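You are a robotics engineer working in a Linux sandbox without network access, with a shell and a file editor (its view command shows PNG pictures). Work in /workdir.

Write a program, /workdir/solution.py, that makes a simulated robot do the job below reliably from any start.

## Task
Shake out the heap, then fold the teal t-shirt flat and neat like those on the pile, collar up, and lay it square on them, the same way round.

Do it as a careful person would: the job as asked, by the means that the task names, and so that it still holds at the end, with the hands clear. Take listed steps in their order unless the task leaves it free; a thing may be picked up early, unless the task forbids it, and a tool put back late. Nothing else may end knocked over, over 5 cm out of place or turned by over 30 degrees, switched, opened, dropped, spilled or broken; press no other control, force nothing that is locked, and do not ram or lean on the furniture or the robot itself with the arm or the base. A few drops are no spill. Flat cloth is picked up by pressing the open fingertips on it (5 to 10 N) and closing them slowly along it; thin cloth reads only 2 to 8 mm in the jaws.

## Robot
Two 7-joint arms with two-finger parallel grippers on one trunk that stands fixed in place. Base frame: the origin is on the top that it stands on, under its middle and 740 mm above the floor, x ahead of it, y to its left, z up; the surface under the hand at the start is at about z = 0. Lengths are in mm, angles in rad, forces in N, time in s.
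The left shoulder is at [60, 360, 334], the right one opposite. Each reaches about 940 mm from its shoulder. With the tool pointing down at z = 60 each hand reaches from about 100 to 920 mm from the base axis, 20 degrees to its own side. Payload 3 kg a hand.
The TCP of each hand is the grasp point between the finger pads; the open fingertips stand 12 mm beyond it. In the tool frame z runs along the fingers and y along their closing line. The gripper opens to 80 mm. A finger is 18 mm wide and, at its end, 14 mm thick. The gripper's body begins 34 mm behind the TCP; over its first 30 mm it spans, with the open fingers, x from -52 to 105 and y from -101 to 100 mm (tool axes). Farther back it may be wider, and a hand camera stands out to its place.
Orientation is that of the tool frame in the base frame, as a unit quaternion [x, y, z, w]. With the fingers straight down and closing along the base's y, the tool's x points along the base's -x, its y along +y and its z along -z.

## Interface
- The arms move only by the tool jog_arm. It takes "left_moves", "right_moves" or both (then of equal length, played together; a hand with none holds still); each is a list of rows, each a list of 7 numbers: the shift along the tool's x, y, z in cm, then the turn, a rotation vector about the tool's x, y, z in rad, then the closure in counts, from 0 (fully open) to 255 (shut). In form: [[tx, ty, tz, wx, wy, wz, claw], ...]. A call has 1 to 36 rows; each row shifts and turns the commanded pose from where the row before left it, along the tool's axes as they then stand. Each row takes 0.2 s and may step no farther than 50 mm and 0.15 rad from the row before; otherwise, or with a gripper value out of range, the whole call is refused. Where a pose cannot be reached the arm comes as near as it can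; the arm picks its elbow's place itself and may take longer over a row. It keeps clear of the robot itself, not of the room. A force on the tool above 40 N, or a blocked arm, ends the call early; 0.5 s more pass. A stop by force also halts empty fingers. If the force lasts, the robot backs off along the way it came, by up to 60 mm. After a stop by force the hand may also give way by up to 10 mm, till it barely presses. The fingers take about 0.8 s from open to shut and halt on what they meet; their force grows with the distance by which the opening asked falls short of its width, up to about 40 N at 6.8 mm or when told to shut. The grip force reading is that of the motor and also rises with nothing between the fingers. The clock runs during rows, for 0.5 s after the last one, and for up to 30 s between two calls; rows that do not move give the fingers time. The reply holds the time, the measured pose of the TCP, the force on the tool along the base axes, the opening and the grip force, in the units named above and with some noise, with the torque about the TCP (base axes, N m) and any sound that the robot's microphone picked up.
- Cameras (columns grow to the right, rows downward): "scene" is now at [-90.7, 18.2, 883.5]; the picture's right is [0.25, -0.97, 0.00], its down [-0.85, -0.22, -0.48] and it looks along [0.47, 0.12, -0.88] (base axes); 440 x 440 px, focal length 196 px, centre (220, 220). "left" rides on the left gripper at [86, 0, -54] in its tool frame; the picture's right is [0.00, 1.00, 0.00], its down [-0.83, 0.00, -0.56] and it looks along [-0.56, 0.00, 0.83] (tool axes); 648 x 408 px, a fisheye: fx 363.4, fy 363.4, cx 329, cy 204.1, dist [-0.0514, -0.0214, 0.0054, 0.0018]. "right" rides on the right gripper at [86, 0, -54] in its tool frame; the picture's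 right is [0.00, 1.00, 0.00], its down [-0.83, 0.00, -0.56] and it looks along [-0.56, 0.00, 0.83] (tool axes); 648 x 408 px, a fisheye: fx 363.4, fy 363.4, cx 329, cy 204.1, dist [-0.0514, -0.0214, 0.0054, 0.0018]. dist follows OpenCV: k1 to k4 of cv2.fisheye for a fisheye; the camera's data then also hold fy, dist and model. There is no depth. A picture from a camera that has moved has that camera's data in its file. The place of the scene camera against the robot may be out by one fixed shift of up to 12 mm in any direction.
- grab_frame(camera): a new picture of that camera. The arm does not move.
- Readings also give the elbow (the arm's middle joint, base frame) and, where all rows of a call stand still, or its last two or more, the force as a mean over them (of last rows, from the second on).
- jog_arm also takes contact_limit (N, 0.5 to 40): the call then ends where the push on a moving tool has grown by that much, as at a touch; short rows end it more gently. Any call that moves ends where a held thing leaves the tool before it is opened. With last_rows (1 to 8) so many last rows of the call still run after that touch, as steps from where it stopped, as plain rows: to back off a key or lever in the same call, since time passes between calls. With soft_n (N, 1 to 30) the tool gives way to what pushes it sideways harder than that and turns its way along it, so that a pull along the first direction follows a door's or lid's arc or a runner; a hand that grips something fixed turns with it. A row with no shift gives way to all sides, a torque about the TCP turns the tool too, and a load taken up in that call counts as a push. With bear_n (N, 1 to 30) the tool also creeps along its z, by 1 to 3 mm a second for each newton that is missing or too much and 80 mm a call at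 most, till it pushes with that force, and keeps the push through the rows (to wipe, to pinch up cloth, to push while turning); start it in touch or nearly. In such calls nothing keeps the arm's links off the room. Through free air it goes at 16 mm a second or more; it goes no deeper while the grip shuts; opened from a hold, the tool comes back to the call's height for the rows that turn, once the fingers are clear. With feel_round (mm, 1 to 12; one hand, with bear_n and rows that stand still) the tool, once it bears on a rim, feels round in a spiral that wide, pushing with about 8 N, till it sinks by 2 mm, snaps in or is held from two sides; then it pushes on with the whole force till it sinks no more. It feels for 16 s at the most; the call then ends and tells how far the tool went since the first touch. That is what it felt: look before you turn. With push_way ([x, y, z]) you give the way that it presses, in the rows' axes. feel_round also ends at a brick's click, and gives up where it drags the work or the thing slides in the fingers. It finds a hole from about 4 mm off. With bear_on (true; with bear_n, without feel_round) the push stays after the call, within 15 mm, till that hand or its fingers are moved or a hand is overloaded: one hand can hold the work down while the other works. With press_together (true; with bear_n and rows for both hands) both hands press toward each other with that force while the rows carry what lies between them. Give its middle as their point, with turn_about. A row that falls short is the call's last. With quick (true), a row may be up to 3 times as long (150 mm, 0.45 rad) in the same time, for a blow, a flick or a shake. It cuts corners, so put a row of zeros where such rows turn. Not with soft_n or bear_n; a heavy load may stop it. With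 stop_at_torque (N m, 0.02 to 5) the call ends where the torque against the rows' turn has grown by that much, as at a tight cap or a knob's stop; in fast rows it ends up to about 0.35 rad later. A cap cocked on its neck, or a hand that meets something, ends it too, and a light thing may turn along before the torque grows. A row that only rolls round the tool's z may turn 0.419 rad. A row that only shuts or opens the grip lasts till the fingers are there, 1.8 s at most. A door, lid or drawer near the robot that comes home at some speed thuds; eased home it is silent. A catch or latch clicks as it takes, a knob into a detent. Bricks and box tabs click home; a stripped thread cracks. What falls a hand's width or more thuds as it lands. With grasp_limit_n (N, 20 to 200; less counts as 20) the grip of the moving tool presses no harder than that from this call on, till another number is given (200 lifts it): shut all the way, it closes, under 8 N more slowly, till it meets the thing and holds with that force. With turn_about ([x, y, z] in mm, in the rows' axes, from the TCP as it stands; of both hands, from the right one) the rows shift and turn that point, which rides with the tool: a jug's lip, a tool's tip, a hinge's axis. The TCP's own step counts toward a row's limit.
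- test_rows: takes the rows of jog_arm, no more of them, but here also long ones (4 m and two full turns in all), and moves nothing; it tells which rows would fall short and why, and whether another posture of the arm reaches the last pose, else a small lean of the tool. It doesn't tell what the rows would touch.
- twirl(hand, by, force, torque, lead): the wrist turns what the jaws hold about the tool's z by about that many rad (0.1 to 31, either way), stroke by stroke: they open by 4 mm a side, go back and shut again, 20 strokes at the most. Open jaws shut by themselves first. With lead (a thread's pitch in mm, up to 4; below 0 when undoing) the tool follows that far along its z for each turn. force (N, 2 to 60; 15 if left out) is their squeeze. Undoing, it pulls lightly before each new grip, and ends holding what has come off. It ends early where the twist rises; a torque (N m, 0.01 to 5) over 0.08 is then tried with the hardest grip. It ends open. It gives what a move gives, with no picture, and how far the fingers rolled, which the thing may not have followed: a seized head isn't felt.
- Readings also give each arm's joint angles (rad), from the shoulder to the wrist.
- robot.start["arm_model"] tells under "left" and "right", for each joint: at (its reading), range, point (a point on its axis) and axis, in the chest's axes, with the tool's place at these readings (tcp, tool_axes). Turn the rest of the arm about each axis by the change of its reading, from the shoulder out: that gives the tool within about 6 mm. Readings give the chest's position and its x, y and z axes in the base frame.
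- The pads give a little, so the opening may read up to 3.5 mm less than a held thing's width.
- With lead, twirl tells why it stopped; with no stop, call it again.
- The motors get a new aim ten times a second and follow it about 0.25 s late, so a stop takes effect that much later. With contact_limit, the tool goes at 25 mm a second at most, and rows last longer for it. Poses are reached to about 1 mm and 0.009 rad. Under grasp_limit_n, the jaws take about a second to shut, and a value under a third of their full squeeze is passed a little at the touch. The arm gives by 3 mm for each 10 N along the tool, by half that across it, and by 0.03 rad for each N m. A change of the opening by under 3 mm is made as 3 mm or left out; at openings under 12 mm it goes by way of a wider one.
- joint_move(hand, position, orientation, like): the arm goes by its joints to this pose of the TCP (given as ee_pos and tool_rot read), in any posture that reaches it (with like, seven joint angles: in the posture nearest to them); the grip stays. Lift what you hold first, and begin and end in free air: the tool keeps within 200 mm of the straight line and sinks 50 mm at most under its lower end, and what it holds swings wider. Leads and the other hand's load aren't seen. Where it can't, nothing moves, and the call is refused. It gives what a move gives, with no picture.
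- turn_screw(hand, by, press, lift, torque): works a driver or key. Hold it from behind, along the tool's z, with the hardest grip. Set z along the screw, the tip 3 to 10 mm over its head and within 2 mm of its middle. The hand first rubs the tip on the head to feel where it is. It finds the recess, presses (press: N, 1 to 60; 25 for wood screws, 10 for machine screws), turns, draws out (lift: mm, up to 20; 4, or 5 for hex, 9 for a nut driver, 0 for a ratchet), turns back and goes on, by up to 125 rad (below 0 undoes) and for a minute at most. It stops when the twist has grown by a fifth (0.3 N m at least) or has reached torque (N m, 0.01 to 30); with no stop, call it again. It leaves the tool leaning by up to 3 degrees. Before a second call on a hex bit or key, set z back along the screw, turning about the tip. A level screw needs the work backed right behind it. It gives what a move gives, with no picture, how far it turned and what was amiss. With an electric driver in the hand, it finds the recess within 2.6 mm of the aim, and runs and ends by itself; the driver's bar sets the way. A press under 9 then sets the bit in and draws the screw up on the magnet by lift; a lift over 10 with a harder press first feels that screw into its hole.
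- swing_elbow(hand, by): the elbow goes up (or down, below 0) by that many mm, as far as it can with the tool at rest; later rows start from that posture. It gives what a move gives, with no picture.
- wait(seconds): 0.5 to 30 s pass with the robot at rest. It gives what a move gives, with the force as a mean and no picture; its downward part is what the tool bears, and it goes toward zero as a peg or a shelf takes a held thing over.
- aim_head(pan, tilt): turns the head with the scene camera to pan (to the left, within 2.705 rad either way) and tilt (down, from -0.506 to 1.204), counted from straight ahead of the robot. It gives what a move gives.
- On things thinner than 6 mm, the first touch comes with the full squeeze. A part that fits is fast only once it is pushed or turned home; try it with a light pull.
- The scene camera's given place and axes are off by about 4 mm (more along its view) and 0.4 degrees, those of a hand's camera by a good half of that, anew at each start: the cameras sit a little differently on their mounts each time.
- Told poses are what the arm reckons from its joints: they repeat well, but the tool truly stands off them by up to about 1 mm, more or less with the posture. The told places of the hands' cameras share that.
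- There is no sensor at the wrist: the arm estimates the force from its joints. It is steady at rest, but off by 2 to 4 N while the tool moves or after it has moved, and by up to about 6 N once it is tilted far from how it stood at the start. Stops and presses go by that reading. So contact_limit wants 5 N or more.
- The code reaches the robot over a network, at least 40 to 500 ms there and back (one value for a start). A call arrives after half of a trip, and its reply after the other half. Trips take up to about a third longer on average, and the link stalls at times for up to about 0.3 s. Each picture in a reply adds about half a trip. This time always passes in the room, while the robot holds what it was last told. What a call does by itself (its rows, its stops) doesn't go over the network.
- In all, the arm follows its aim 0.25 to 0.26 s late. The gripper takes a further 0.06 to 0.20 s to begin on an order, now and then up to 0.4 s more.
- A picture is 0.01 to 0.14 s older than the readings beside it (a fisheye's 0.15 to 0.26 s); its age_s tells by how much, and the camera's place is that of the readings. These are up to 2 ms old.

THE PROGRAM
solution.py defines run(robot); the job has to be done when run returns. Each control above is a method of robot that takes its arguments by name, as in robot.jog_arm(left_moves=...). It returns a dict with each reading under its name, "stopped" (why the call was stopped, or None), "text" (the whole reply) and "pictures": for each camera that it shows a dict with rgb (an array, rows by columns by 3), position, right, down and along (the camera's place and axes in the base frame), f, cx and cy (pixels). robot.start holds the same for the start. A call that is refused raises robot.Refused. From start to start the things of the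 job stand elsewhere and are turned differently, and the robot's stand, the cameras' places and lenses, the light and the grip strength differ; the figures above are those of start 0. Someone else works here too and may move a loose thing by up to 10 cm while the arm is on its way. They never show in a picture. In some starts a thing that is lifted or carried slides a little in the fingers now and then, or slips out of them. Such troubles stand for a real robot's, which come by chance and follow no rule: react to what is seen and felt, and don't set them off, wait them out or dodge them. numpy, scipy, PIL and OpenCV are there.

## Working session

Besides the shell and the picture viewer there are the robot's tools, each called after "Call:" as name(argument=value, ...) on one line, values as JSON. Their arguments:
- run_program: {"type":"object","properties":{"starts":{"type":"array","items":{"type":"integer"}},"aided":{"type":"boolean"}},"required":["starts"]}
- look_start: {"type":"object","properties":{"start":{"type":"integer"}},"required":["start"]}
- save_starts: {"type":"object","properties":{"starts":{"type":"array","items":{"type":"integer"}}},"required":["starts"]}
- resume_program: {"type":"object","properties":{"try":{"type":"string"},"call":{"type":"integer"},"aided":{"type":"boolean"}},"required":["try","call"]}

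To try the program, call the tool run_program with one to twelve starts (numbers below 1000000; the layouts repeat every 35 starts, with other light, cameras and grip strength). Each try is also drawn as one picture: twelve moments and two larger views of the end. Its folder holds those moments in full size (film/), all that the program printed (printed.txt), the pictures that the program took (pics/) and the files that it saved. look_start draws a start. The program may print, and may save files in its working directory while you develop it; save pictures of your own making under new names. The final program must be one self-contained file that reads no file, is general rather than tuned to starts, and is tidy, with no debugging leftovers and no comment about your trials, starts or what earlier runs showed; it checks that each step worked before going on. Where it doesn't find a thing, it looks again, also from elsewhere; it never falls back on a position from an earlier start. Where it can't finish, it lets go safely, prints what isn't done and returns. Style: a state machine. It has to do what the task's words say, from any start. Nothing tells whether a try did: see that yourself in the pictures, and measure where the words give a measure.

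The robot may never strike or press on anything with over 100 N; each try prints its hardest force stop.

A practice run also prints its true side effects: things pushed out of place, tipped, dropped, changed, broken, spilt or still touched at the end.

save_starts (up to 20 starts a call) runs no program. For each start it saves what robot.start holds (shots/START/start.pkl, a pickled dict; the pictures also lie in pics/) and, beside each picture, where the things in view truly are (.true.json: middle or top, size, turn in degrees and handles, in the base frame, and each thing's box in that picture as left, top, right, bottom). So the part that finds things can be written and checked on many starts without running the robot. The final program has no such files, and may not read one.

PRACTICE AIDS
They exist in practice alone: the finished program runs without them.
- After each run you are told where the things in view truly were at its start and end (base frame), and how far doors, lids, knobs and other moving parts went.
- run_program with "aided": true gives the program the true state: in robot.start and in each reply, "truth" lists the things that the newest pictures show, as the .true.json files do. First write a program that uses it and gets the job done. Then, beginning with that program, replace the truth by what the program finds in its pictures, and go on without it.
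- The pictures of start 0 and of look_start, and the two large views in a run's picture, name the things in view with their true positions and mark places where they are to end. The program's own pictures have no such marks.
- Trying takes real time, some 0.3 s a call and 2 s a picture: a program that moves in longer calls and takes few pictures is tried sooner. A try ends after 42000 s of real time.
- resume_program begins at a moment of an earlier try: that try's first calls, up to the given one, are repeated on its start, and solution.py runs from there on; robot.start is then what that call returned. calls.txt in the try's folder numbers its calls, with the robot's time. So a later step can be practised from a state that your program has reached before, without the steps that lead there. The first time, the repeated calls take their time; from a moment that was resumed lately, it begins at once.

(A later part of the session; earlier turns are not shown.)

Call:
run_program(starts=[0,25,17,14,19,3,4,5,7,9,10,12], aided=true)

```text
start 0: the program ran to its end; ended at 41 s after 18 calls; force stops 0; side effects: none; picture: runs/010_start0/film.png
truly, at the start (base frame, mm): teal t-shirt middle [414.0, 112.0, 32.0], its own corners (two of the hem, then the upper outer ends) [[488.0, 140.0, 1.0], [422.0, 111.0, 1.0], [337.0, 191.0, 1.0], [489.0, 55.0, 1.0]], the middle of its top edge [327.0, 108.0, 5.0], 21% lying open; folded teal t-shirt middle [520.0, 489.0, 40.0], turned 100.0 degrees; folded teal t-shirt middle [509.0, 477.0, 19.0], turned 98.0 degrees; shirt board middle [528.0, 486.0, 5.0], turned 99.0 degrees
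truly, at the end (base frame, mm): teal t-shirt middle [414.0, 112.0, 32.0], its own corners (two of the hem, then the upper outer ends) [[488.0, 140.0, 1.0], [422.0, 111.0, 1.0], [337.0, 191.0, 1.0], [489.0, 55.0, 1.0]], the middle of its top edge [327.0, 108.0, 5.0], 21% lying open; folded teal t-shirt middle [517.0, 489.0, 40.0], turned 103.0 degrees; folded teal t-shirt middle [507.0, 477.0, 19.0], turned 101.0 degrees; shirt board middle [525.0, 486.0, 5.0], turned 102.0 degrees
pushes

start 25: the program ran to its end; ended at 38 s after 18 calls; force stops 0; side effects: none; picture: runs/010_start25/film.png
truly, at the start (base frame, mm): teal t-shirt middle [524.0, 171.0, 32.0], its own corners (two of the hem, then the upper outer ends) [[603.0, 166.0, 1.0], [530.0, 167.0, 1.0], [487.0, 275.0, 1.0], [569.0, 88.0, 1.0]], the middle of its top edge [443.0, 204.0, 5.0], 21% lying open; folded teal t-shirt middle [505.0, 521.0, 40.0], turned 97.0 degrees; folded teal t-shirt middle [493.0, 512.0, 19.0], turned 94.0 degrees; shirt board middle [512.0, 517.0, 5.0], turned 96.0 degrees
truly, at the end (base frame, mm): teal t-shirt middle [510.0, 272.0, 22.0], its own corners (two of the hem, then the upper outer ends) [[590.0, 273.0, 1.0], [504.0, 287.0, 1.0], [471.0, 381.0, 1.0], [579.0, 103.0, 5.0]], the middle of its top edge [399.0, 264.0, 15.0], 32% lying open; folded teal t-shirt middle [505.0, 520.0, 40.0], turned 98.0 degrees; folded teal t-shirt middle [493.0, 510.0, 19.0], turned 95.0 degrees; shirt board middle [512.0, 516.0, 5.0], turned 96.0 degrees
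pushes

start 17: the program ran to its end; ended at 40 s after 18 calls; force stops 0; side effects: none; picture: runs/010_start17/film.png
truly, at the start (base frame, mm): teal t-shirt middle [504.0, 124.0, 32.0], its own corners (two of the hem, then the upper outer ends) [[582.0, 140.0, 1.0], [511.0, 122.0, 1.0], [442.0, 215.0, 1.0], [569.0, 56.0, 1.0]], the middle of its top edge [418.0, 135.0, 5.0], 21% lying open; folded teal t-shirt middle [547.0, 508.0, 40.0], turned 94.0 degrees; folded teal t-shirt middle [535.0, 501.0, 19.0], turned 91.0 degrees; shirt board middle [554.0, 503.0, 5.0], turned 92.0 degrees
truly, at the end (base frame, mm): teal t-shirt middle [504.0, 125.0, 32.0], its own corners (two of the hem, then the upper outer ends) [[582.0, 140.0, 2.0], [511.0, 122.0, 1.0], [442.0, 215.0, 1.0], [569.0, 56.0, 1.0]], the middle of its top edge [418.0, 135.0, 5.0], 21% lying open; folded teal t-shirt middle [544.0, 504.0, 40.0], turned 97.0 degrees; folded teal t-shirt middle [532.0, 495.0, 19.0], turned 94.0 degrees; shirt board middle [551.0, 500.0, 5.0], turned 96.0 degrees
pushes

start 14: the program ran to its end; ended at 39 s after 18 calls; force stops 0; side effects: none; picture: runs/010_start14/film.png
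truly, at the start (base frame, mm): teal t-shirt middle [539.0, 118.0, 32.0], its own corners (two of the hem, then the upper outer ends) [[613.0, 90.0, 1.0], [543.0, 112.0, 1.0], [533.0, 228.0, 1.0], [557.0, 25.0, 1.0]], the middle of its top edge [471.0, 172.0, 5.0], 20% lying open; folded teal t-shirt middle [527.0, 481.0, 40.0], turned 90.0 degrees; folded teal t-shirt middle [517.0, 477.0, 19.0], turned 88.0 degrees; shirt board middle [534.0, 476.0, 5.0], turned 89.0 degrees
truly, at the end (base frame, mm): teal t-shirt middle [532.0, 155.0, 27.0], its own corners (two of the hem, then the upper outer ends) [[615.0, 107.0, 2.0], [540.0, 152.0, 1.0], [539.0, 284.0, 2.0], [557.0, 25.0, 1.0]], the middle of its top edge [455.0, 191.0, 4.0], 26% lying open; folded teal t-shirt middle [519.0, 478.0, 40.0], turned 96.0 degrees; folded teal t-shirt middle [507.0, 469.0, 19.0], turned 93.0 degrees; shirt board middle [526.0, 473.0, 5.0], turned 94.0 degrees
pushes

start 19: the program ran to its end; ended at 35 s after 18 calls; force stops 0; side effects: none; picture: runs/010_start19/film.png
truly, at the start (base frame, mm): teal t-shirt middle [377.0, 191.0, 32.0], its own corners (two of the hem, then the upper outer ends) [[455.0, 175.0, 1.0], [382.0, 185.0, 1.0], [354.0, 299.0, 1.0], [411.0, 102.0, 1.0]], the middle of its top edge [301.0, 234.0, 5.0], 20% lying open; folded teal t-shirt middle [474.0, 510.0, 40.0], turned 93.0 degrees; folded teal t-shirt middle [464.0, 505.0, 19.0], turned 90.0 degrees; shirt board middle [482.0, 505.0, 5.0], turned 92.0 degrees
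truly, at the end (base frame, mm): teal t-shirt middle [377.0, 189.0, 31.0], its own corners (two of the hem, then the upper outer ends) [[455.0, 175.0, 1.0], [382.0, 185.0, 1.0], [355.0, 272.0, 1.0], [411.0, 102.0, 1.0]], the middle of its top edge [301.0, 234.0, 5.0], 20% lying open; folded teal t-shirt middle [471.0, 505.0, 40.0], turned 96.0 degrees; folded teal t-shirt middle [459.0, 497.0, 19.0], turned 93.0 degrees; shirt board middle [478.0, 501.0, 5.0], turned 94.0 degrees
pushes

start 3: the program ran to its end; ended at 76 s after 27 calls; force stops 0; side effects: none; picture: runs/010_start3/film.png
truly, at the start (base frame, mm): teal t-shirt middle [411.0, -26.0, 32.0], its own corners (two of the hem, then the upper outer ends) [[489.0, -45.0, 1.0], [417.0, -32.0, 1.0], [392.0, 83.0, 1.0], [442.0, -116.0, 1.0]], the middle of its top edge [338.0, 20.0, 5.0], 21% lying open; folded teal t-shirt middle [458.0, 379.0, 40.0], turned 83.0 degrees; folded teal t-shirt middle [448.0, 382.0, 19.0], turned 81.0 degrees; shirt board middle [465.0, 373.0, 5.0], turned 82.0 degrees
truly, at the end (base frame, mm): teal t-shirt middle [411.0, -26.0, 32.0], its own corners (two of the hem, then the upper outer ends) [[489.0, -45.0, 1.0], [417.0, -32.0, 1.0], [392.0, 83.0, 1.0], [442.0, -116.0, 1.0]], the middle of its top edge [338.0, 20.0, 5.0], 21% lying open; folded teal t-shirt middle [458.0, 379.0, 40.0], turned 83.0 degrees; folded teal t-shirt middle [448.0, 382.0, 19.0], turned 81.0 degrees; shirt board middle [465.0, 373.0, 5.0], turned 82.0 degrees
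postures

start 4: the program ran to its end; ended at 75 s after 27 calls; force stops 0; side effects: none; picture: runs/010_start4/film.png
truly, at the start (base frame, mm): teal t-shirt middle [438.0, -189.0, 32.0], its own corners (two of the hem, then the upper outer ends) [[516.0, -173.0, 1.0], [445.0, -191.0, 1.0], [376.0, -98.0, 1.0], [503.0, -257.0, 1.0]], the middle of its top edge [352.0, -177.0, 5.0], 21% lying open; folded teal t-shirt middle [512.0, 204.0, 40.0], turned 110.0 degrees; folded teal t-shirt middle [504.0, 194.0, 19.0], turned 107.0 degrees; shirt board middle [520.0, 202.0, 5.0], turned 108.0 degrees
truly, at the end (base frame, mm): teal t-shirt middle [438.0, -189.0, 32.0], its own corners (two of the hem, then the upper outer ends) [[516.0, -173.0, 1.0], [445.0, -191.0, 1.0], [376.0, -98.0, 1.0], [503.0, -257.0, 1.0]], the middle of its top edge [352.0, -177.0, 5.0], 21% lying open
postures

start 5: the program ran to its end; ended at 77 s after 27 calls; force stops 0; side effects: none; picture: runs/010_start5/film.png
truly, at the start (base frame, mm): teal t-shirt middle [373.0, 26.0, 32.0], its own corners (two of the hem, then the upper outer ends) [[449.0, 3.0, 1.0], [378.0, 20.0, 1.0], [360.0, 136.0, 1.0], [398.0, -65.0, 1.0]], the middle of its top edge [302.0, 76.0, 5.0], 21% lying open; folded teal t-shirt middle [435.0, 383.0, 40.0], turned 103.0 degrees; folded teal t-shirt middle [424.0, 371.0, 19.0], turned 100.0 degrees; shirt board middle [442.0, 380.0, 5.0], turned 102.0 degrees
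truly, at the end (base frame, mm): teal t-shirt middle [373.0, 26.0, 32.0], its own corners (two of the hem, then the upper outer ends) [[449.0, 3.0, 1.0], [378.0, 20.0, 1.0], [360.0, 136.0, 1.0], [398.0, -65.0, 1.0]], the middle of its top edge [302.0, 76.0, 5.0], 21% lying open; folded teal t-shirt middle [435.0, 383.0, 40.0], turned 103.0 degrees; folded teal t-shirt middle [424.0, 371.0, 19.0], turned 100.0 degrees; shirt board middle [442.0, 380.0, 5.0], turned 102.0 degrees
postures

start 7: the program ran to its end; ended at 69 s after 27 calls; force stops 0; side effects: none; picture: runs/010_start7/film.png
truly, at the start (base frame, mm): teal t-shirt middle [463.0, 22.0, 32.0], its own corners (two of the hem, then the upper outer ends) [[540.0, 39.0, 1.0], [470.0, 20.0, 1.0], [398.0, 112.0, 1.0], [529.0, -45.0, 1.0]], the middle of its top edge [376.0, 31.0, 5.0], 20% lying open; folded teal t-shirt middle [508.0, 458.0, 40.0], turned 75.0 degrees; folded teal t-shirt middle [498.0, 458.0, 19.0], turned 72.0 degrees; shirt board middle [513.0, 452.0, 5.0], turned 74.0 degrees
truly, at the end (base frame, mm): teal t-shirt middle [463.0, 22.0, 32.0], its own corners (two of the hem, then the upper outer ends) [[540.0, 39.0, 1.0], [470.0, 20.0, 1.0], [398.0, 112.0, 1.0], [529.0, -45.0, 1.0]], the middle of its top edge [376.0, 31.0, 5.0], 20% lying open; folded teal t-shirt middle [508.0, 458.0, 40.0], turned 75.0 degrees; folded teal t-shirt middle [498.0, 458.0, 19.0], turned 72.0 degrees; shirt board middle [513.0, 452.0, 5.0], turned 74.0 degrees
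postures

start 9: the program ran to its end; ended at 74 s after 27 calls; force stops 0; side effects: none; picture: runs/010_start9/film.png
truly, at the start (base frame, mm): teal t-shirt middle [397.0, -38.0, 32.0], its own corners (two of the hem, then the upper outer ends) [[476.0, -31.0, 1.0], [404.0, -42.0, 1.0], [344.0, 58.0, 1.0], [455.0, -113.0, 1.0]], the middle of its top edge [313.0, -19.0, 5.0], 20% lying open; folded teal t-shirt middle [448.0, 287.0, 40.0], turned 80.0 degrees; folded teal t-shirt middle [438.0, 289.0, 19.0], turned 78.0 degrees; shirt board middle [454.0, 281.0, 5.0], turned 79.0 degrees
truly, at the end (base frame, mm): teal t-shirt middle [397.0, -38.0, 32.0], its own corners (two of the hem, then the upper outer ends) [[476.0, -31.0, 1.0], [404.0, -42.0, 1.0], [344.0, 58.0, 1.0], [455.0, -113.0, 1.0]], the middle of its top edge [313.0, -19.0, 5.0], 20% lying open; folded teal t-shirt middle [448.0, 287.0, 40.0], turned 80.0 degrees
postures

start 10: the program ran to its end; ended at 76 s after 27 calls; force stops 0; side effects: none; picture: runs/010_start10/film.png
truly, at the start (base frame, mm): teal t-shirt middle [391.0, -49.0, 32.0], its own corners (two of the hem, then the upper outer ends) [[469.0, -35.0, 1.0], [398.0, -51.0, 1.0], [330.0, 43.0, 1.0], [455.0, -118.0, 1.0]], the middle of its top edge [305.0, -36.0, 5.0], 20% lying open; folded teal t-shirt middle [448.0, 275.0, 40.0], turned 83.0 degrees; folded teal t-shirt middle [438.0, 279.0, 19.0], turned 80.0 degrees; shirt board middle [454.0, 270.0, 5.0], turned 81.0 degrees
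truly, at the end (base frame, mm): teal t-shirt middle [391.0, -49.0, 32.0], its own corners (two of the hem, then the upper outer ends) [[469.0, -35.0, 1.0], [398.0, -51.0, 1.0], [330.0, 43.0, 1.0], [455.0, -118.0, 1.0]], the middle of its top edge [305.0, -36.0, 5.0], 20% lying open; folded teal t-shirt middle [448.0, 275.0, 40.0], turned 83.0 degrees; folded teal t-shirt middle [438.0, 279.0, 19.0], turned 80.0 degrees; shirt board middle [454.0, 270.0, 5.0], turned 81.0 degrees
postures

start 12: the program ran to its end; ended at 85 s after 27 calls; force stops 0; side effects: none; picture: runs/010_start12/film.png
truly, at the start (base frame, mm): teal t-shirt middle [419.0, 102.0, 32.0], its own corners (two of the hem, then the upper outer ends) [[498.0, 103.0, 1.0], [425.0, 98.0, 1.0], [373.0, 202.0, 1.0], [471.0, 23.0, 1.0]], the middle of its top edge [336.0, 128.0, 5.0], 21% lying open; folded teal t-shirt middle [418.0, 462.0, 40.0], turned 113.0 degrees; folded teal t-shirt middle [410.0, 455.0, 19.0], turned 111.0 degrees; shirt board middle [426.0, 461.0, 5.0], turned 112.0 degrees
truly, at the end (base frame, mm): teal t-shirt middle [419.0, 102.0, 32.0], its own corners (two of the hem, then the upper outer ends) [[498.0, 103.0, 1.0], [425.0, 98.0, 1.0], [373.0, 202.0, 1.0], [471.0, 23.0, 1.0]], the middle of its top edge [336.0, 128.0, 5.0], 21% lying open; folded teal t-shirt middle [418.0, 462.0, 40.0], turned 113.0 degrees; folded teal t-shirt middle [410.0, 455.0, 19.0], turned 111.0 degrees; shirt board middle [426.0, 461.0, 5.0], turned 112.0 degrees
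postures
```

```bash
cd /workdir; for s in 0 19; do echo == $s; grep -E "PILE|HOME|jog" runs/010_start$s/log.txt | sed -E "s/ real [0-9]+//; s/\('r'.*//; s/, 'q'.*//" | cut -c1-110; done; grep -hE "PILE" runs/010_start{25,17,14}/log.txt; for s in 3 4 5 12; do echo == $s; grep -E "jog|TROU" runs/010_start$s/log.txt | sed -E "s/ real [0-9]+//; s/, [0-9.]+, \[[-0-9, ]+\], 'q',//g; s/,//g" | cut -c1-200 | sed -n '1,5p;7,14p;17,19p'; done; tail -9 runs/010_start3/log.txt | cut -c1-700
```

```text
== 0
   1 jog 12 t 3.9  ('l', [599, 489, 364], 79.9, [0, 2, 0]
PILE [518.54 489.79   0.19] 221.51579969027546 183.97177830795397
   3 jog 16 t 9.3  ('l', [498, 644, 150], 79.9, [0, -2, 1]
   4 jog 5 t 11.0  ('l', [497, 644, 30], 79.9, [0, -2, 0]
   5 jog 3 t 12.3  ('l', [498, 643, 15], 79.9, [-1, 0, 1]
   7 jog 13 t 16.1  ('l', [523, 510, 16], 79.9, [-1, 4, 1]
   8 jog 6 t 18.0  ('l', [519, 532, 150], 79.9, [0, 0, 0]
   9 jog 16 t 22.0  ('l', [618, 382, 364], 79.9, [0, 1, 0]
PILE [538.25 384.34   0.22] 221.31905371679915 183.96689689999204
   11 jog 19 t 27.2  ('l', [580, 236, 150], 79.9, [-2, 2, 0]
   12 jog 5 t 28.9  ('l', [579, 235, 29], 79.9, [0, 0, 2]
   13 jog 3 t 30.3  ('l', [579, 235, 16], 79.9, [0, 0, 3]
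   15 jog 12 t 33.8  ('l', [552, 357, 15], 79.9, [2, -4, 1]
   16 jog 6 t 35.7  ('l', [557, 333, 151], 79.9, [1, 0, 0]
   17 jog 19 t 40.3  ('l', [594, 490, 364], 79.9, [-2, 0, 1]
PILE [515.6  490.19   0.24] 220.72265249512083 184.0913886869851
HOME [-2.82  0.94] 0.05460797722139499
== 19
   1 jog 13 t 4.0  ('l', [553, 510, 364], 80.1, [-1, 1, 1]
PILE [474.06 510.37   0.06] 219.33916475239033 182.595322652415
   3 jog 16 t 8.9  ('l', [474, 665, 151], 80.1, [-3, 0, 0]
   4 jog 5 t 10.5  ('l', [474, 666, 30], 80.1, [0, -2, 1]
   5 jog 3 t 11.7  ('l', [473, 666, 15], 80.1, [-1, 0, 1]
   7 jog 13 t 15.1  ('l', [481, 528, 16], 80.1, [0, 2, 1]
   8 jog 6 t 16.9  ('l', [479, 554, 150], 80.1, [-1, 0, 1]
   9 jog 16 t 20.8  ('l', [559, 401, 364], 80.1, [-1, 1, 0]
PILE [479.93 401.99   0.08] 219.17897762889783 182.30065068773695
   11 jog 12 t 24.1  ('l', [500, 248, 150], 80.1, [0, 1, 0]
   12 jog 4 t 25.5  ('l', [501, 249, 30], 80.1, [1, 1, 1]
   13 jog 3 t 26.7  ('l', [500, 248, 16], 80.1, [-2, 1, 2]
   15 jog 12 t 29.9  ('l', [490, 374, 19], 80.1, [-1, -4, 3]
   16 jog 6 t 31.7  ('l', [491, 352, 149], 80.1, [-1, 0, 2]
   17 jog 12 t 34.8  ('l', [550, 510, 364], 80.1, [0, 1, 0]
PILE [469.24 505.85   0.09] 220.39119432990702 182.70582057390465
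HOME [-5.06 -4.25] 0.036608386685525296
PILE [504.8  519.1    0.12] 221.7146260572996 183.5772760228985
PILE [518.18 410.54   0.15] 221.51742380398588 183.49604481138672
PILE [504.56 517.84   0.14] 221.50592894437102 183.77463118081369
PILE [545.45 504.21   0.07] 223.70101322605274 185.27444996004613
PILE [552.78 392.63   0.1 ] 223.59804366695374 185.35649588092676
PILE [542.44 501.39   0.12] 223.26438971000078 185.4974172090532
PILE [527.67 480.53   0.01] 217.79160481922077 181.52396048835197
PILE [532.35 374.97   0.03] 219.47596669566371 181.84628078800608
PILE [520.05 478.35   0.1 ] 219.07386318831323 181.6621987990422
== 3
   1 jog 9 t 3.1  ('l' [341 541 381] [-0.3 -0.7 -0.3 2.6 -0.2 1.3 -0.1]) ('r' [342 -540 380] [-0.3 -0.7 -0.3 2.6 -0.2 1.3 -0.1]) 
   2 jog 14 t 6.7  ('l' [340 541 380] [-0.3 -0.7 -0.3 2.6 -0.2 1.3 -0.1]) ('r' [498 1 514] [0.3 0.4 0.3 1.1 0.2 2.0 0.7]) 
   4 jog 15 t 11.1  ('l' [578 146 150] [0.4 0.3 0.0 2.2 -0.0 0.7 -1.2]) ('r' [580 -146 150] [0.1 0.3 0.3 2.2 -0.2 0.7 -1.1]) 
   5 jog 8 t 14.1  ('l' [681 145 469] [0.3 0.3 0.0 1.3 -0.0 1.5 -1.2]) ('r' [679 -146 470] [0.1 0.3 0.3 1.3 -0.1 1.5 -1.2]) 
   6 jog 12 t 17.9  ('l' [240 147 150] [0.1 -0.7 1.0 3.0 0.9 0.7 -1.3]) ('r' [240 -146 150] [0.1 -0.7 1.0 3.0 0.9 0.7 -1.3]) 
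   9 jog 15 t 26.1  ('l' [239 146 150] [0.1 -0.7 1.0 3.0 0.9 0.8 -1.3]) ('r' [240 -147 150] [0.1 -0.7 1.0 3.0 0.9 0.7 -1.3]) 
   10 jog 8 t 28.2  ('l' [200 146 469] [0.2 -1.1 0.4 2.5 0.4 1.7 -1.1]) ('r' [200 -146 469] [0.1 -1.1 0.4 2.5 0.4 1.7 -1.2]) 
   11 jog 12 t 31.9  ('l' [620 145 150] [-0.2 0.5 0.6 2.0 -0.4 0.8 -1.0]) ('r' [621 -146 152] [-0.2 0.5 0.6 2.0 -0.4 0.8 -0.9]) 
   12 jog 14 t 36.1  ('l' [341 540 380] [-0.8 -0.7 0.2 2.6 0.2 1.3 -0.4]) ('r' [340 -539 380] [-0.9 -0.7 0.2 2.6 0.2 1.3 -0.4]) 
   13 jog 14 t 39.6  ('l' [340 540 380] [-0.8 -0.7 0.2 2.6 0.2 1.3 -0.4]) ('r' [499 -1 513] [-0.1 0.5 1.0 1.1 -0.1 2.0 0.9]) 
   15 jog 15 t 44.1  ('l' [579 147 150] [-0.2 0.4 0.6 2.2 -0.3 0.7 -0.9]) ('r' [580 -146 150] [-0.6 0.6 1.1 2.1 -0.7 0.8 -0.7]) 
   16 jog 8 t 47.0  ('l' [680 144 468] [-0.2 0.4 0.7 1.3 -0.2 1.6 -1.1]) ('r' [680 -145 470] [-0.4 0.6 1.2 1.2 -0.5 1.6 -1.0]) 
   17 jog 12 t 50.2  ('l' [240 148 151] [0.1 -0.7 1.0 3.0 0.9 0.8 -1.3]) ('r' [241 -147 150] [-1.5 0.7 2.1 3.0 -0.9 0.7 -0.1]) 
   21 jog 8 t 59.8  ('l' [201 146 470] [0.1 -1.1 0.5 2.5 0.4 1.8 -1.2]) ('r' [200 -147 470] [-1.4 1.1 2.7 2.5 -0.4 1.7 -0.1]) 
   22 jog 12 t 63.5  ('l' [619 145 151] [-0.2 0.5 0.6 2.0 -0.4 0.8 -0.9]) ('r' [620 -145 150] [-0.7 0.9 1.2 2.0 -1.0 1.1 -0.6]) 
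   25 jog 14 t 67.7  ('l' [342 541 379] [-0.9 -0.7 0.2 2.6 0.2 1.3 -0.4]) ('r' [341 -540 381] [-2.6 1.2 2.3 2.5 -0.7 1.6 0.5]) 
== 4
   1 jog 14 t 3.7  ('l' [500 620 269] [-0.1 -0.0 -0.4 2.3 -0.0 0.9 -0.2]) ('r' [499 -620 269] [-0.3 -0.0 -0.2 2.3 -0.0 0.9 -0.2]) 
   2 jog 16 t 7.6  ('l' [500 620 270] [-0.1 -0.0 -0.4 2.3 -0.0 0.9 -0.2]) ('r' [499 0 515] [0.4 0.4 0.3 1.1 0.2 2.0 0.7]) 
   4 jog 15 t 11.6  ('l' [581 145 149] [0.3 0.3 0.1 2.2 -0.0 0.7 -1.2]) ('r' [581 -146 150] [0.1 0.3 0.3 2.2 -0.2 0.7 -1.1]) 
   5 jog 8 t 14.0  ('l' [679 147 471] [0.3 0.3 0.1 1.3 -0.0 1.5 -1.2]) ('r' [679 -147 471] [0.1 0.3 0.3 1.3 -0.1 1.5 -1.2]) 
   6 jog 12 t 17.7  ('l' [240 146 148] [0.1 -0.7 1.0 3.0 0.9 0.7 -1.3]) ('r' [241 -145 148] [0.1 -0.7 1.0 3.0 0.9 0.7 -1.3]) 
   9 jog 15 t 27.0  ('l' [240 147 150] [0.1 -0.7 1.0 3.0 0.9 0.8 -1.3]) ('r' [241 -145 149] [0.1 -0.7 1.0 3.0 0.9 0.7 -1.3]) 
   10 jog 8 t 29.2  ('l' [198 146 470] [0.1 -1.2 0.5 2.5 0.4 1.8 -1.2]) ('r' [199 -146 470] [0.2 -1.1 0.4 2.5 0.4 1.7 -1.1]) 
   11 jog 12 t 32.3  ('l' [620 146 150] [-0.2 0.5 0.6 2.0 -0.4 0.8 -0.9]) ('r' [621 -146 151] [-0.2 0.5 0.6 2.0 -0.4 0.8 -1.0]) 
   12 jog 14 t 35.9  ('l' [500 620 270] [-0.7 -0.0 0.2 2.3 0.0 0.9 -0.2]) ('r' [498 -620 270] [-0.7 -0.0 0.1 2.3 0.0 0.9 -0.2]) 
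   13 jog 16 t 39.8  ('l' [500 620 270] [-0.7 -0.0 0.2 2.3 0.0 0.9 -0.2]) ('r' [500 1 513] [0.1 0.4 0.7 1.1 0.1 2.0 0.8]) 
   15 jog 15 t 43.9  ('l' [579 145 151] [-0.2 0.4 0.6 2.2 -0.4 0.7 -0.9]) ('r' [580 -147 151] [-0.3 0.4 0.7 2.2 -0.4 0.7 -0.9]) 
   16 jog 8 t 46.2  ('l' [680 147 470] [-0.2 0.4 0.7 1.3 -0.3 1.6 -1.1]) ('r' [679 -146 470] [-0.2 0.4 0.8 1.3 -0.3 1.6 -1.1]) 
   17 jog 12 t 49.4  ('l' [241 146 148] [0.1 -0.7 1.0 3.0 0.9 0.7 -1.3]) ('r' [240 -146 148] [0.1 -0.7 1.0 3.0 0.9 0.7 -1.3]) 
   21 jog 8 t 61.7  ('l' [200 147 470] [0.1 -1.1 0.4 2.5 0.4 1.8 -1.1]) ('r' [199 -146 469] [0.2 -1.1 0.4 2.5 0.4 1.7 -1.1]) 
   22 jog 12 t 65.5  ('l' [620 145 151] [-0.2 0.5 0.6 2.0 -0.4 0.8 -0.9]) ('r' [622 -146 152] [-0.2 0.5 0.6 2.0 -0.4 0.8 -1.0]) 
   25 jog 14 t 70.2  ('l' [501 620 271] [-0.7 -0.0 0.2 2.3 0.0 0.9 -0.2]) ('r' [499 -620 268] [-0.7 -0.0 0.1 2.3 0.0 0.9 -0.2]) 
== 5
   1 jog 9 t 3.3  ('l' [341 539 379] [-0.3 -0.7 -0.3 2.6 -0.2 1.3 -0.1]) ('r' [341 -540 380] [-0.2 -0.7 -0.3 2.6 -0.2 1.3 -0.1]) 
   2 jog 14 t 7.8  ('l' [498 1 514] [0.4 0.4 0.3 1.1 0.2 2.0 0.7]) ('r' [339 -540 379] [-0.2 -0.8 -0.3 2.6 -0.2 1.3 -0.1]) 
   4 jog 12 t 12.6  ('l' [580 144 150] [0.2 0.3 0.2 2.2 -0.1 0.7 0.4]) ('r' [579 -147 151] [0.3 0.3 0.1 2.2 -0.1 0.7 0.4]) 
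   5 jog 8 t 15.8  ('l' [679 147 470] [0.2 0.3 0.2 1.3 -0.1 1.5 0.4]) ('r' [680 -144 470] [0.3 0.3 0.1 1.3 -0.0 1.5 0.4]) 
   6 jog 12 t 19.8  ('l' [240 145 150] [0.1 -0.7 1.0 3.0 0.9 0.7 0.3]) ('r' [240 -147 150] [0.1 -0.7 1.0 3.0 0.9 0.8 0.3]) 
   9 jog 11 t 26.9  ('l' [239 146 150] [0.1 -0.7 1.1 3.0 0.9 0.8 0.3]) ('r' [240 -147 150] [0.1 -0.7 1.0 3.0 0.9 0.8 0.3]) 
   10 jog 8 t 29.4  ('l' [200 146 470] [0.1 -1.1 0.4 2.5 0.4 1.8 0.4]) ('r' [200 -146 470] [0.1 -1.1 0.4 2.5 0.4 1.7 0.4]) 
   11 jog 12 t 32.8  ('l' [620 145 150] [-0.2 0.5 0.6 2.0 -0.4 0.8 0.6]) ('r' [620 -145 150] [-0.2 0.5 0.6 2.0 -0.4 0.8 0.6]) 
   12 jog 13 t 37.1  ('l' [341 540 380] [-0.8 -0.7 0.2 2.6 0.1 1.3 -0.4]) ('r' [342 -541 379] [-0.8 -0.7 0.2 2.6 0.1 1.3 -0.4]) 
   13 jog 14 t 41.7  ('l' [498 1 515] [-0.0 0.5 0.9 1.1 -0.0 2.0 0.9]) ('r' [340 -539 381] [-0.8 -0.7 0.2 2.6 0.1 1.3 -0.4]) 
   15 jog 12 t 46.5  ('l' [580 145 150] [-0.3 0.4 0.7 2.2 -0.4 0.7 0.7]) ('r' [579 -147 150] [-0.3 0.4 0.7 2.2 -0.4 0.7 0.7]) 
   16 jog 8 t 49.7  ('l' [680 146 470] [-0.2 0.4 0.8 1.3 -0.3 1.6 0.5]) ('r' [679 -145 470] [-0.2 0.4 0.8 1.3 -0.3 1.6 0.5]) 
   17 jog 12 t 53.1  ('l' [241 147 150] [0.1 -0.7 1.0 3.0 0.9 0.7 0.3]) ('r' [239 -146 149] [0.1 -0.7 1.0 3.0 0.9 0.7 0.3]) 
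   21 jog 8 t 63.6  ('l' [199 146 470] [0.1 -1.1 0.4 2.5 0.4 1.8 0.4]) ('r' [200 -146 469] [0.2 -1.1 0.4 2.5 0.4 1.7 0.4]) 
   22 jog 12 t 67.7  ('l' [621 146 151] [-0.2 0.5 0.6 2.0 -0.4 0.8 0.6]) ('r' [620 -146 150] [-0.2 0.5 0.6 2.0 -0.4 0.8 0.6]) 
   25 jog 13 t 72.8  ('l' [340 540 379] [-0.8 -0.7 0.2 2.6 0.1 1.3 -0.4]) ('r' [342 -541 380] [-0.8 -0.7 0.2 2.6 0.1 1.3 -0.4]) 
== 12
   1 jog 13 t 4.0  ('l' [340 540 380] [-0.5 -0.7 -0.1 2.6 -0.1 1.3 -0.2]) ('r' [341 -540 380] [-0.1 -0.8 -0.4 2.6 -0.3 1.3 -0.0]) 
   2 jog 14 t 8.2  ('l' [340 540 380] [-0.5 -0.7 -0.1 2.6 -0.1 1.3 -0.2]) ('r' [498 -1 514] [0.5 0.3 0.2 1.1 0.2 2.0 0.7]) 
   4 jog 26 t 14.8  ('l' [580 146 152] [0.3 0.3 0.1 2.2 -0.1 0.7 -2.7]) ('r' [580 -145 150] [0.1 0.3 0.2 2.2 -0.1 0.7 -2.7]) 
   5 jog 8 t 17.1  ('l' [680 146 470] [0.2 0.3 0.1 1.3 -0.0 1.5 -2.8]) ('r' [679 -146 470] [0.1 0.3 0.3 1.3 -0.1 1.5 -2.8]) 
   6 jog 12 t 20.6  ('l' [240 146 149] [0.1 -0.7 1.0 3.0 0.9 0.7 -2.9]) ('r' [240 -147 150] [0.1 -0.7 1.0 3.0 0.9 0.7 -2.9]) 
   9 jog 26 t 32.3  ('l' [240 145 150] [0.1 -0.7 1.0 3.0 0.9 0.7 -2.9]) ('r' [241 -147 149] [0.1 -0.7 1.0 3.0 0.9 0.7 -2.9]) 
   10 jog 8 t 34.4  ('l' [200 146 469] [0.2 -1.1 0.4 2.5 0.4 1.7 -2.7]) ('r' [199 -145 470] [0.2 -1.1 0.4 2.5 0.4 1.7 -2.7]) 
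   11 jog 12 t 37.5  ('l' [620 146 151] [-0.2 0.5 0.6 2.0 -0.4 0.8 -2.5]) ('r' [621 -146 150] [-0.2 0.5 0.6 2.0 -0.4 0.8 -2.5]) 
   12 jog 25 t 43.1  ('l' [339 539 381] [-0.9 -0.8 0.3 2.6 0.2 1.3 -0.5]) ('r' [340 -540 380] [-0.9 -0.7 0.3 2.6 0.2 1.3 -0.4]) 
   13 jog 14 t 46.7  ('l' [500 0 514] [-0.1 0.5 1.0 1.1 -0.1 2.0 0.9]) ('r' [340 -540 380] [-0.9 -0.7 0.3 2.6 0.2 1.3 -0.4]) 
   15 jog 26 t 52.8  ('l' [580 147 151] [-0.8 0.9 1.3 2.1 -1.1 1.1 -2.1]) ('r' [580 -146 148] [-0.2 0.4 0.6 2.2 -0.3 0.7 -2.5]) 
   16 jog 8 t 55.1  ('l' [679 146 470] [-0.5 0.8 1.5 1.2 -0.8 1.7 -2.4]) ('r' [679 -146 470] [-0.2 0.4 0.6 1.3 -0.2 1.6 -2.7]) 
   17 jog 12 t 59.0  ('l' [241 145 149] [0.1 -0.7 1.1 3.0 1.0 0.8 -2.9]) ('r' [241 -146 149] [0.1 -0.7 1.0 3.0 0.9 0.7 -2.9]) 
   21 jog 8 t 72.9  ('l' [200 146 471] [0.1 -1.2 0.5 2.5 0.4 1.8 -2.7]) ('r' [200 -145 470] [0.2 -1.1 0.4 2.5 0.4 1.7 -2.7]) 
   22 jog 12 t 75.9  ('l' [620 146 149] [-0.3 0.5 0.7 2.0 -0.5 0.8 -2.5]) ('r' [620 -148 150] [-0.2 0.5 0.6 2.0 -0.4 0.8 -2.5]) 
   25 jog 25 t 81.6  ('l' [339 539 380] [-1.0 -0.8 0.4 2.6 0.3 1.3 -0.5]) ('r' [339 -539 381] [-0.9 -0.7 0.3 2.6 0.2 1.3 -0.4]) 
{'stopped': None, 'text': 'left hand would fall short: row 2, 3 (row 2: the arm would meet the other arm; short by 293.0 mm and 0.0 rad; no clear posture reaches the last pose from here)\nright hand would fall short: row 2 (row 2: the arm would meet the other arm; short by 291.0 mm and 0.0 rad; no clear posture reaches the last pose from here)', 'left hand would fall short': 'row 2, 3 (row 2: the arm would meet the other arm; short by 293.0 mm and 0.0 rad; no clear posture reaches the last pose from here)', 'right hand would fall short': 'row 2 (row 2: the arm would meet the other arm; short by 291.0 mm and 0.0 rad; no clear posture reaches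 the last pose from here)', 'pictures': {}}
   24 test_rows every row is in reach
{'stopped': None, 'text': 'every row is in reach', 'every row is in reach': '', 'pictures': {}}
   25 jog 14 real 2 t 67.7  ('l', [342, 541, 379], 80.0, [0, 2, 1], 'q', [-0.9, -0.7, 0.2, 2.6, 0.2, 1.3, -0.4]) ('r', [341, -540, 381], 80.0, [2, -2, 0], 'q', [-2.6, 1.2, 2.3, 2.5, -0.7, 1.6, 0.5]) 
   26 joint_move {'hand': 'left', 'position': [342.2, 541.1, 379.1], 'orientation': [-0.147, 0.989, -0.001, -0.001], 'like': [0.5, -0.2, 0, 2.2, 0, 1.0, 0]}
70.6 [-0.044, -0.785, -0.431, 2.585, -0.309, 1.307, 0.021] [342.8, 541.1, 379.6]
   27 joint_move {'hand': 'right', 'position': [340.8, -539.7, 380.6], 'orientation': [0.15, 0.989, -0.002, -0.001], 'like': [-0.5, -0.2, 0, 2.2, 0, 1.0, 0]}
76.5 [-0.559, -0.716, -0.005, 2.599, -0.009, 1.258, -0.262] [341.2, -539.6, 380.9]
   pile None None frame None creases {} 0
```

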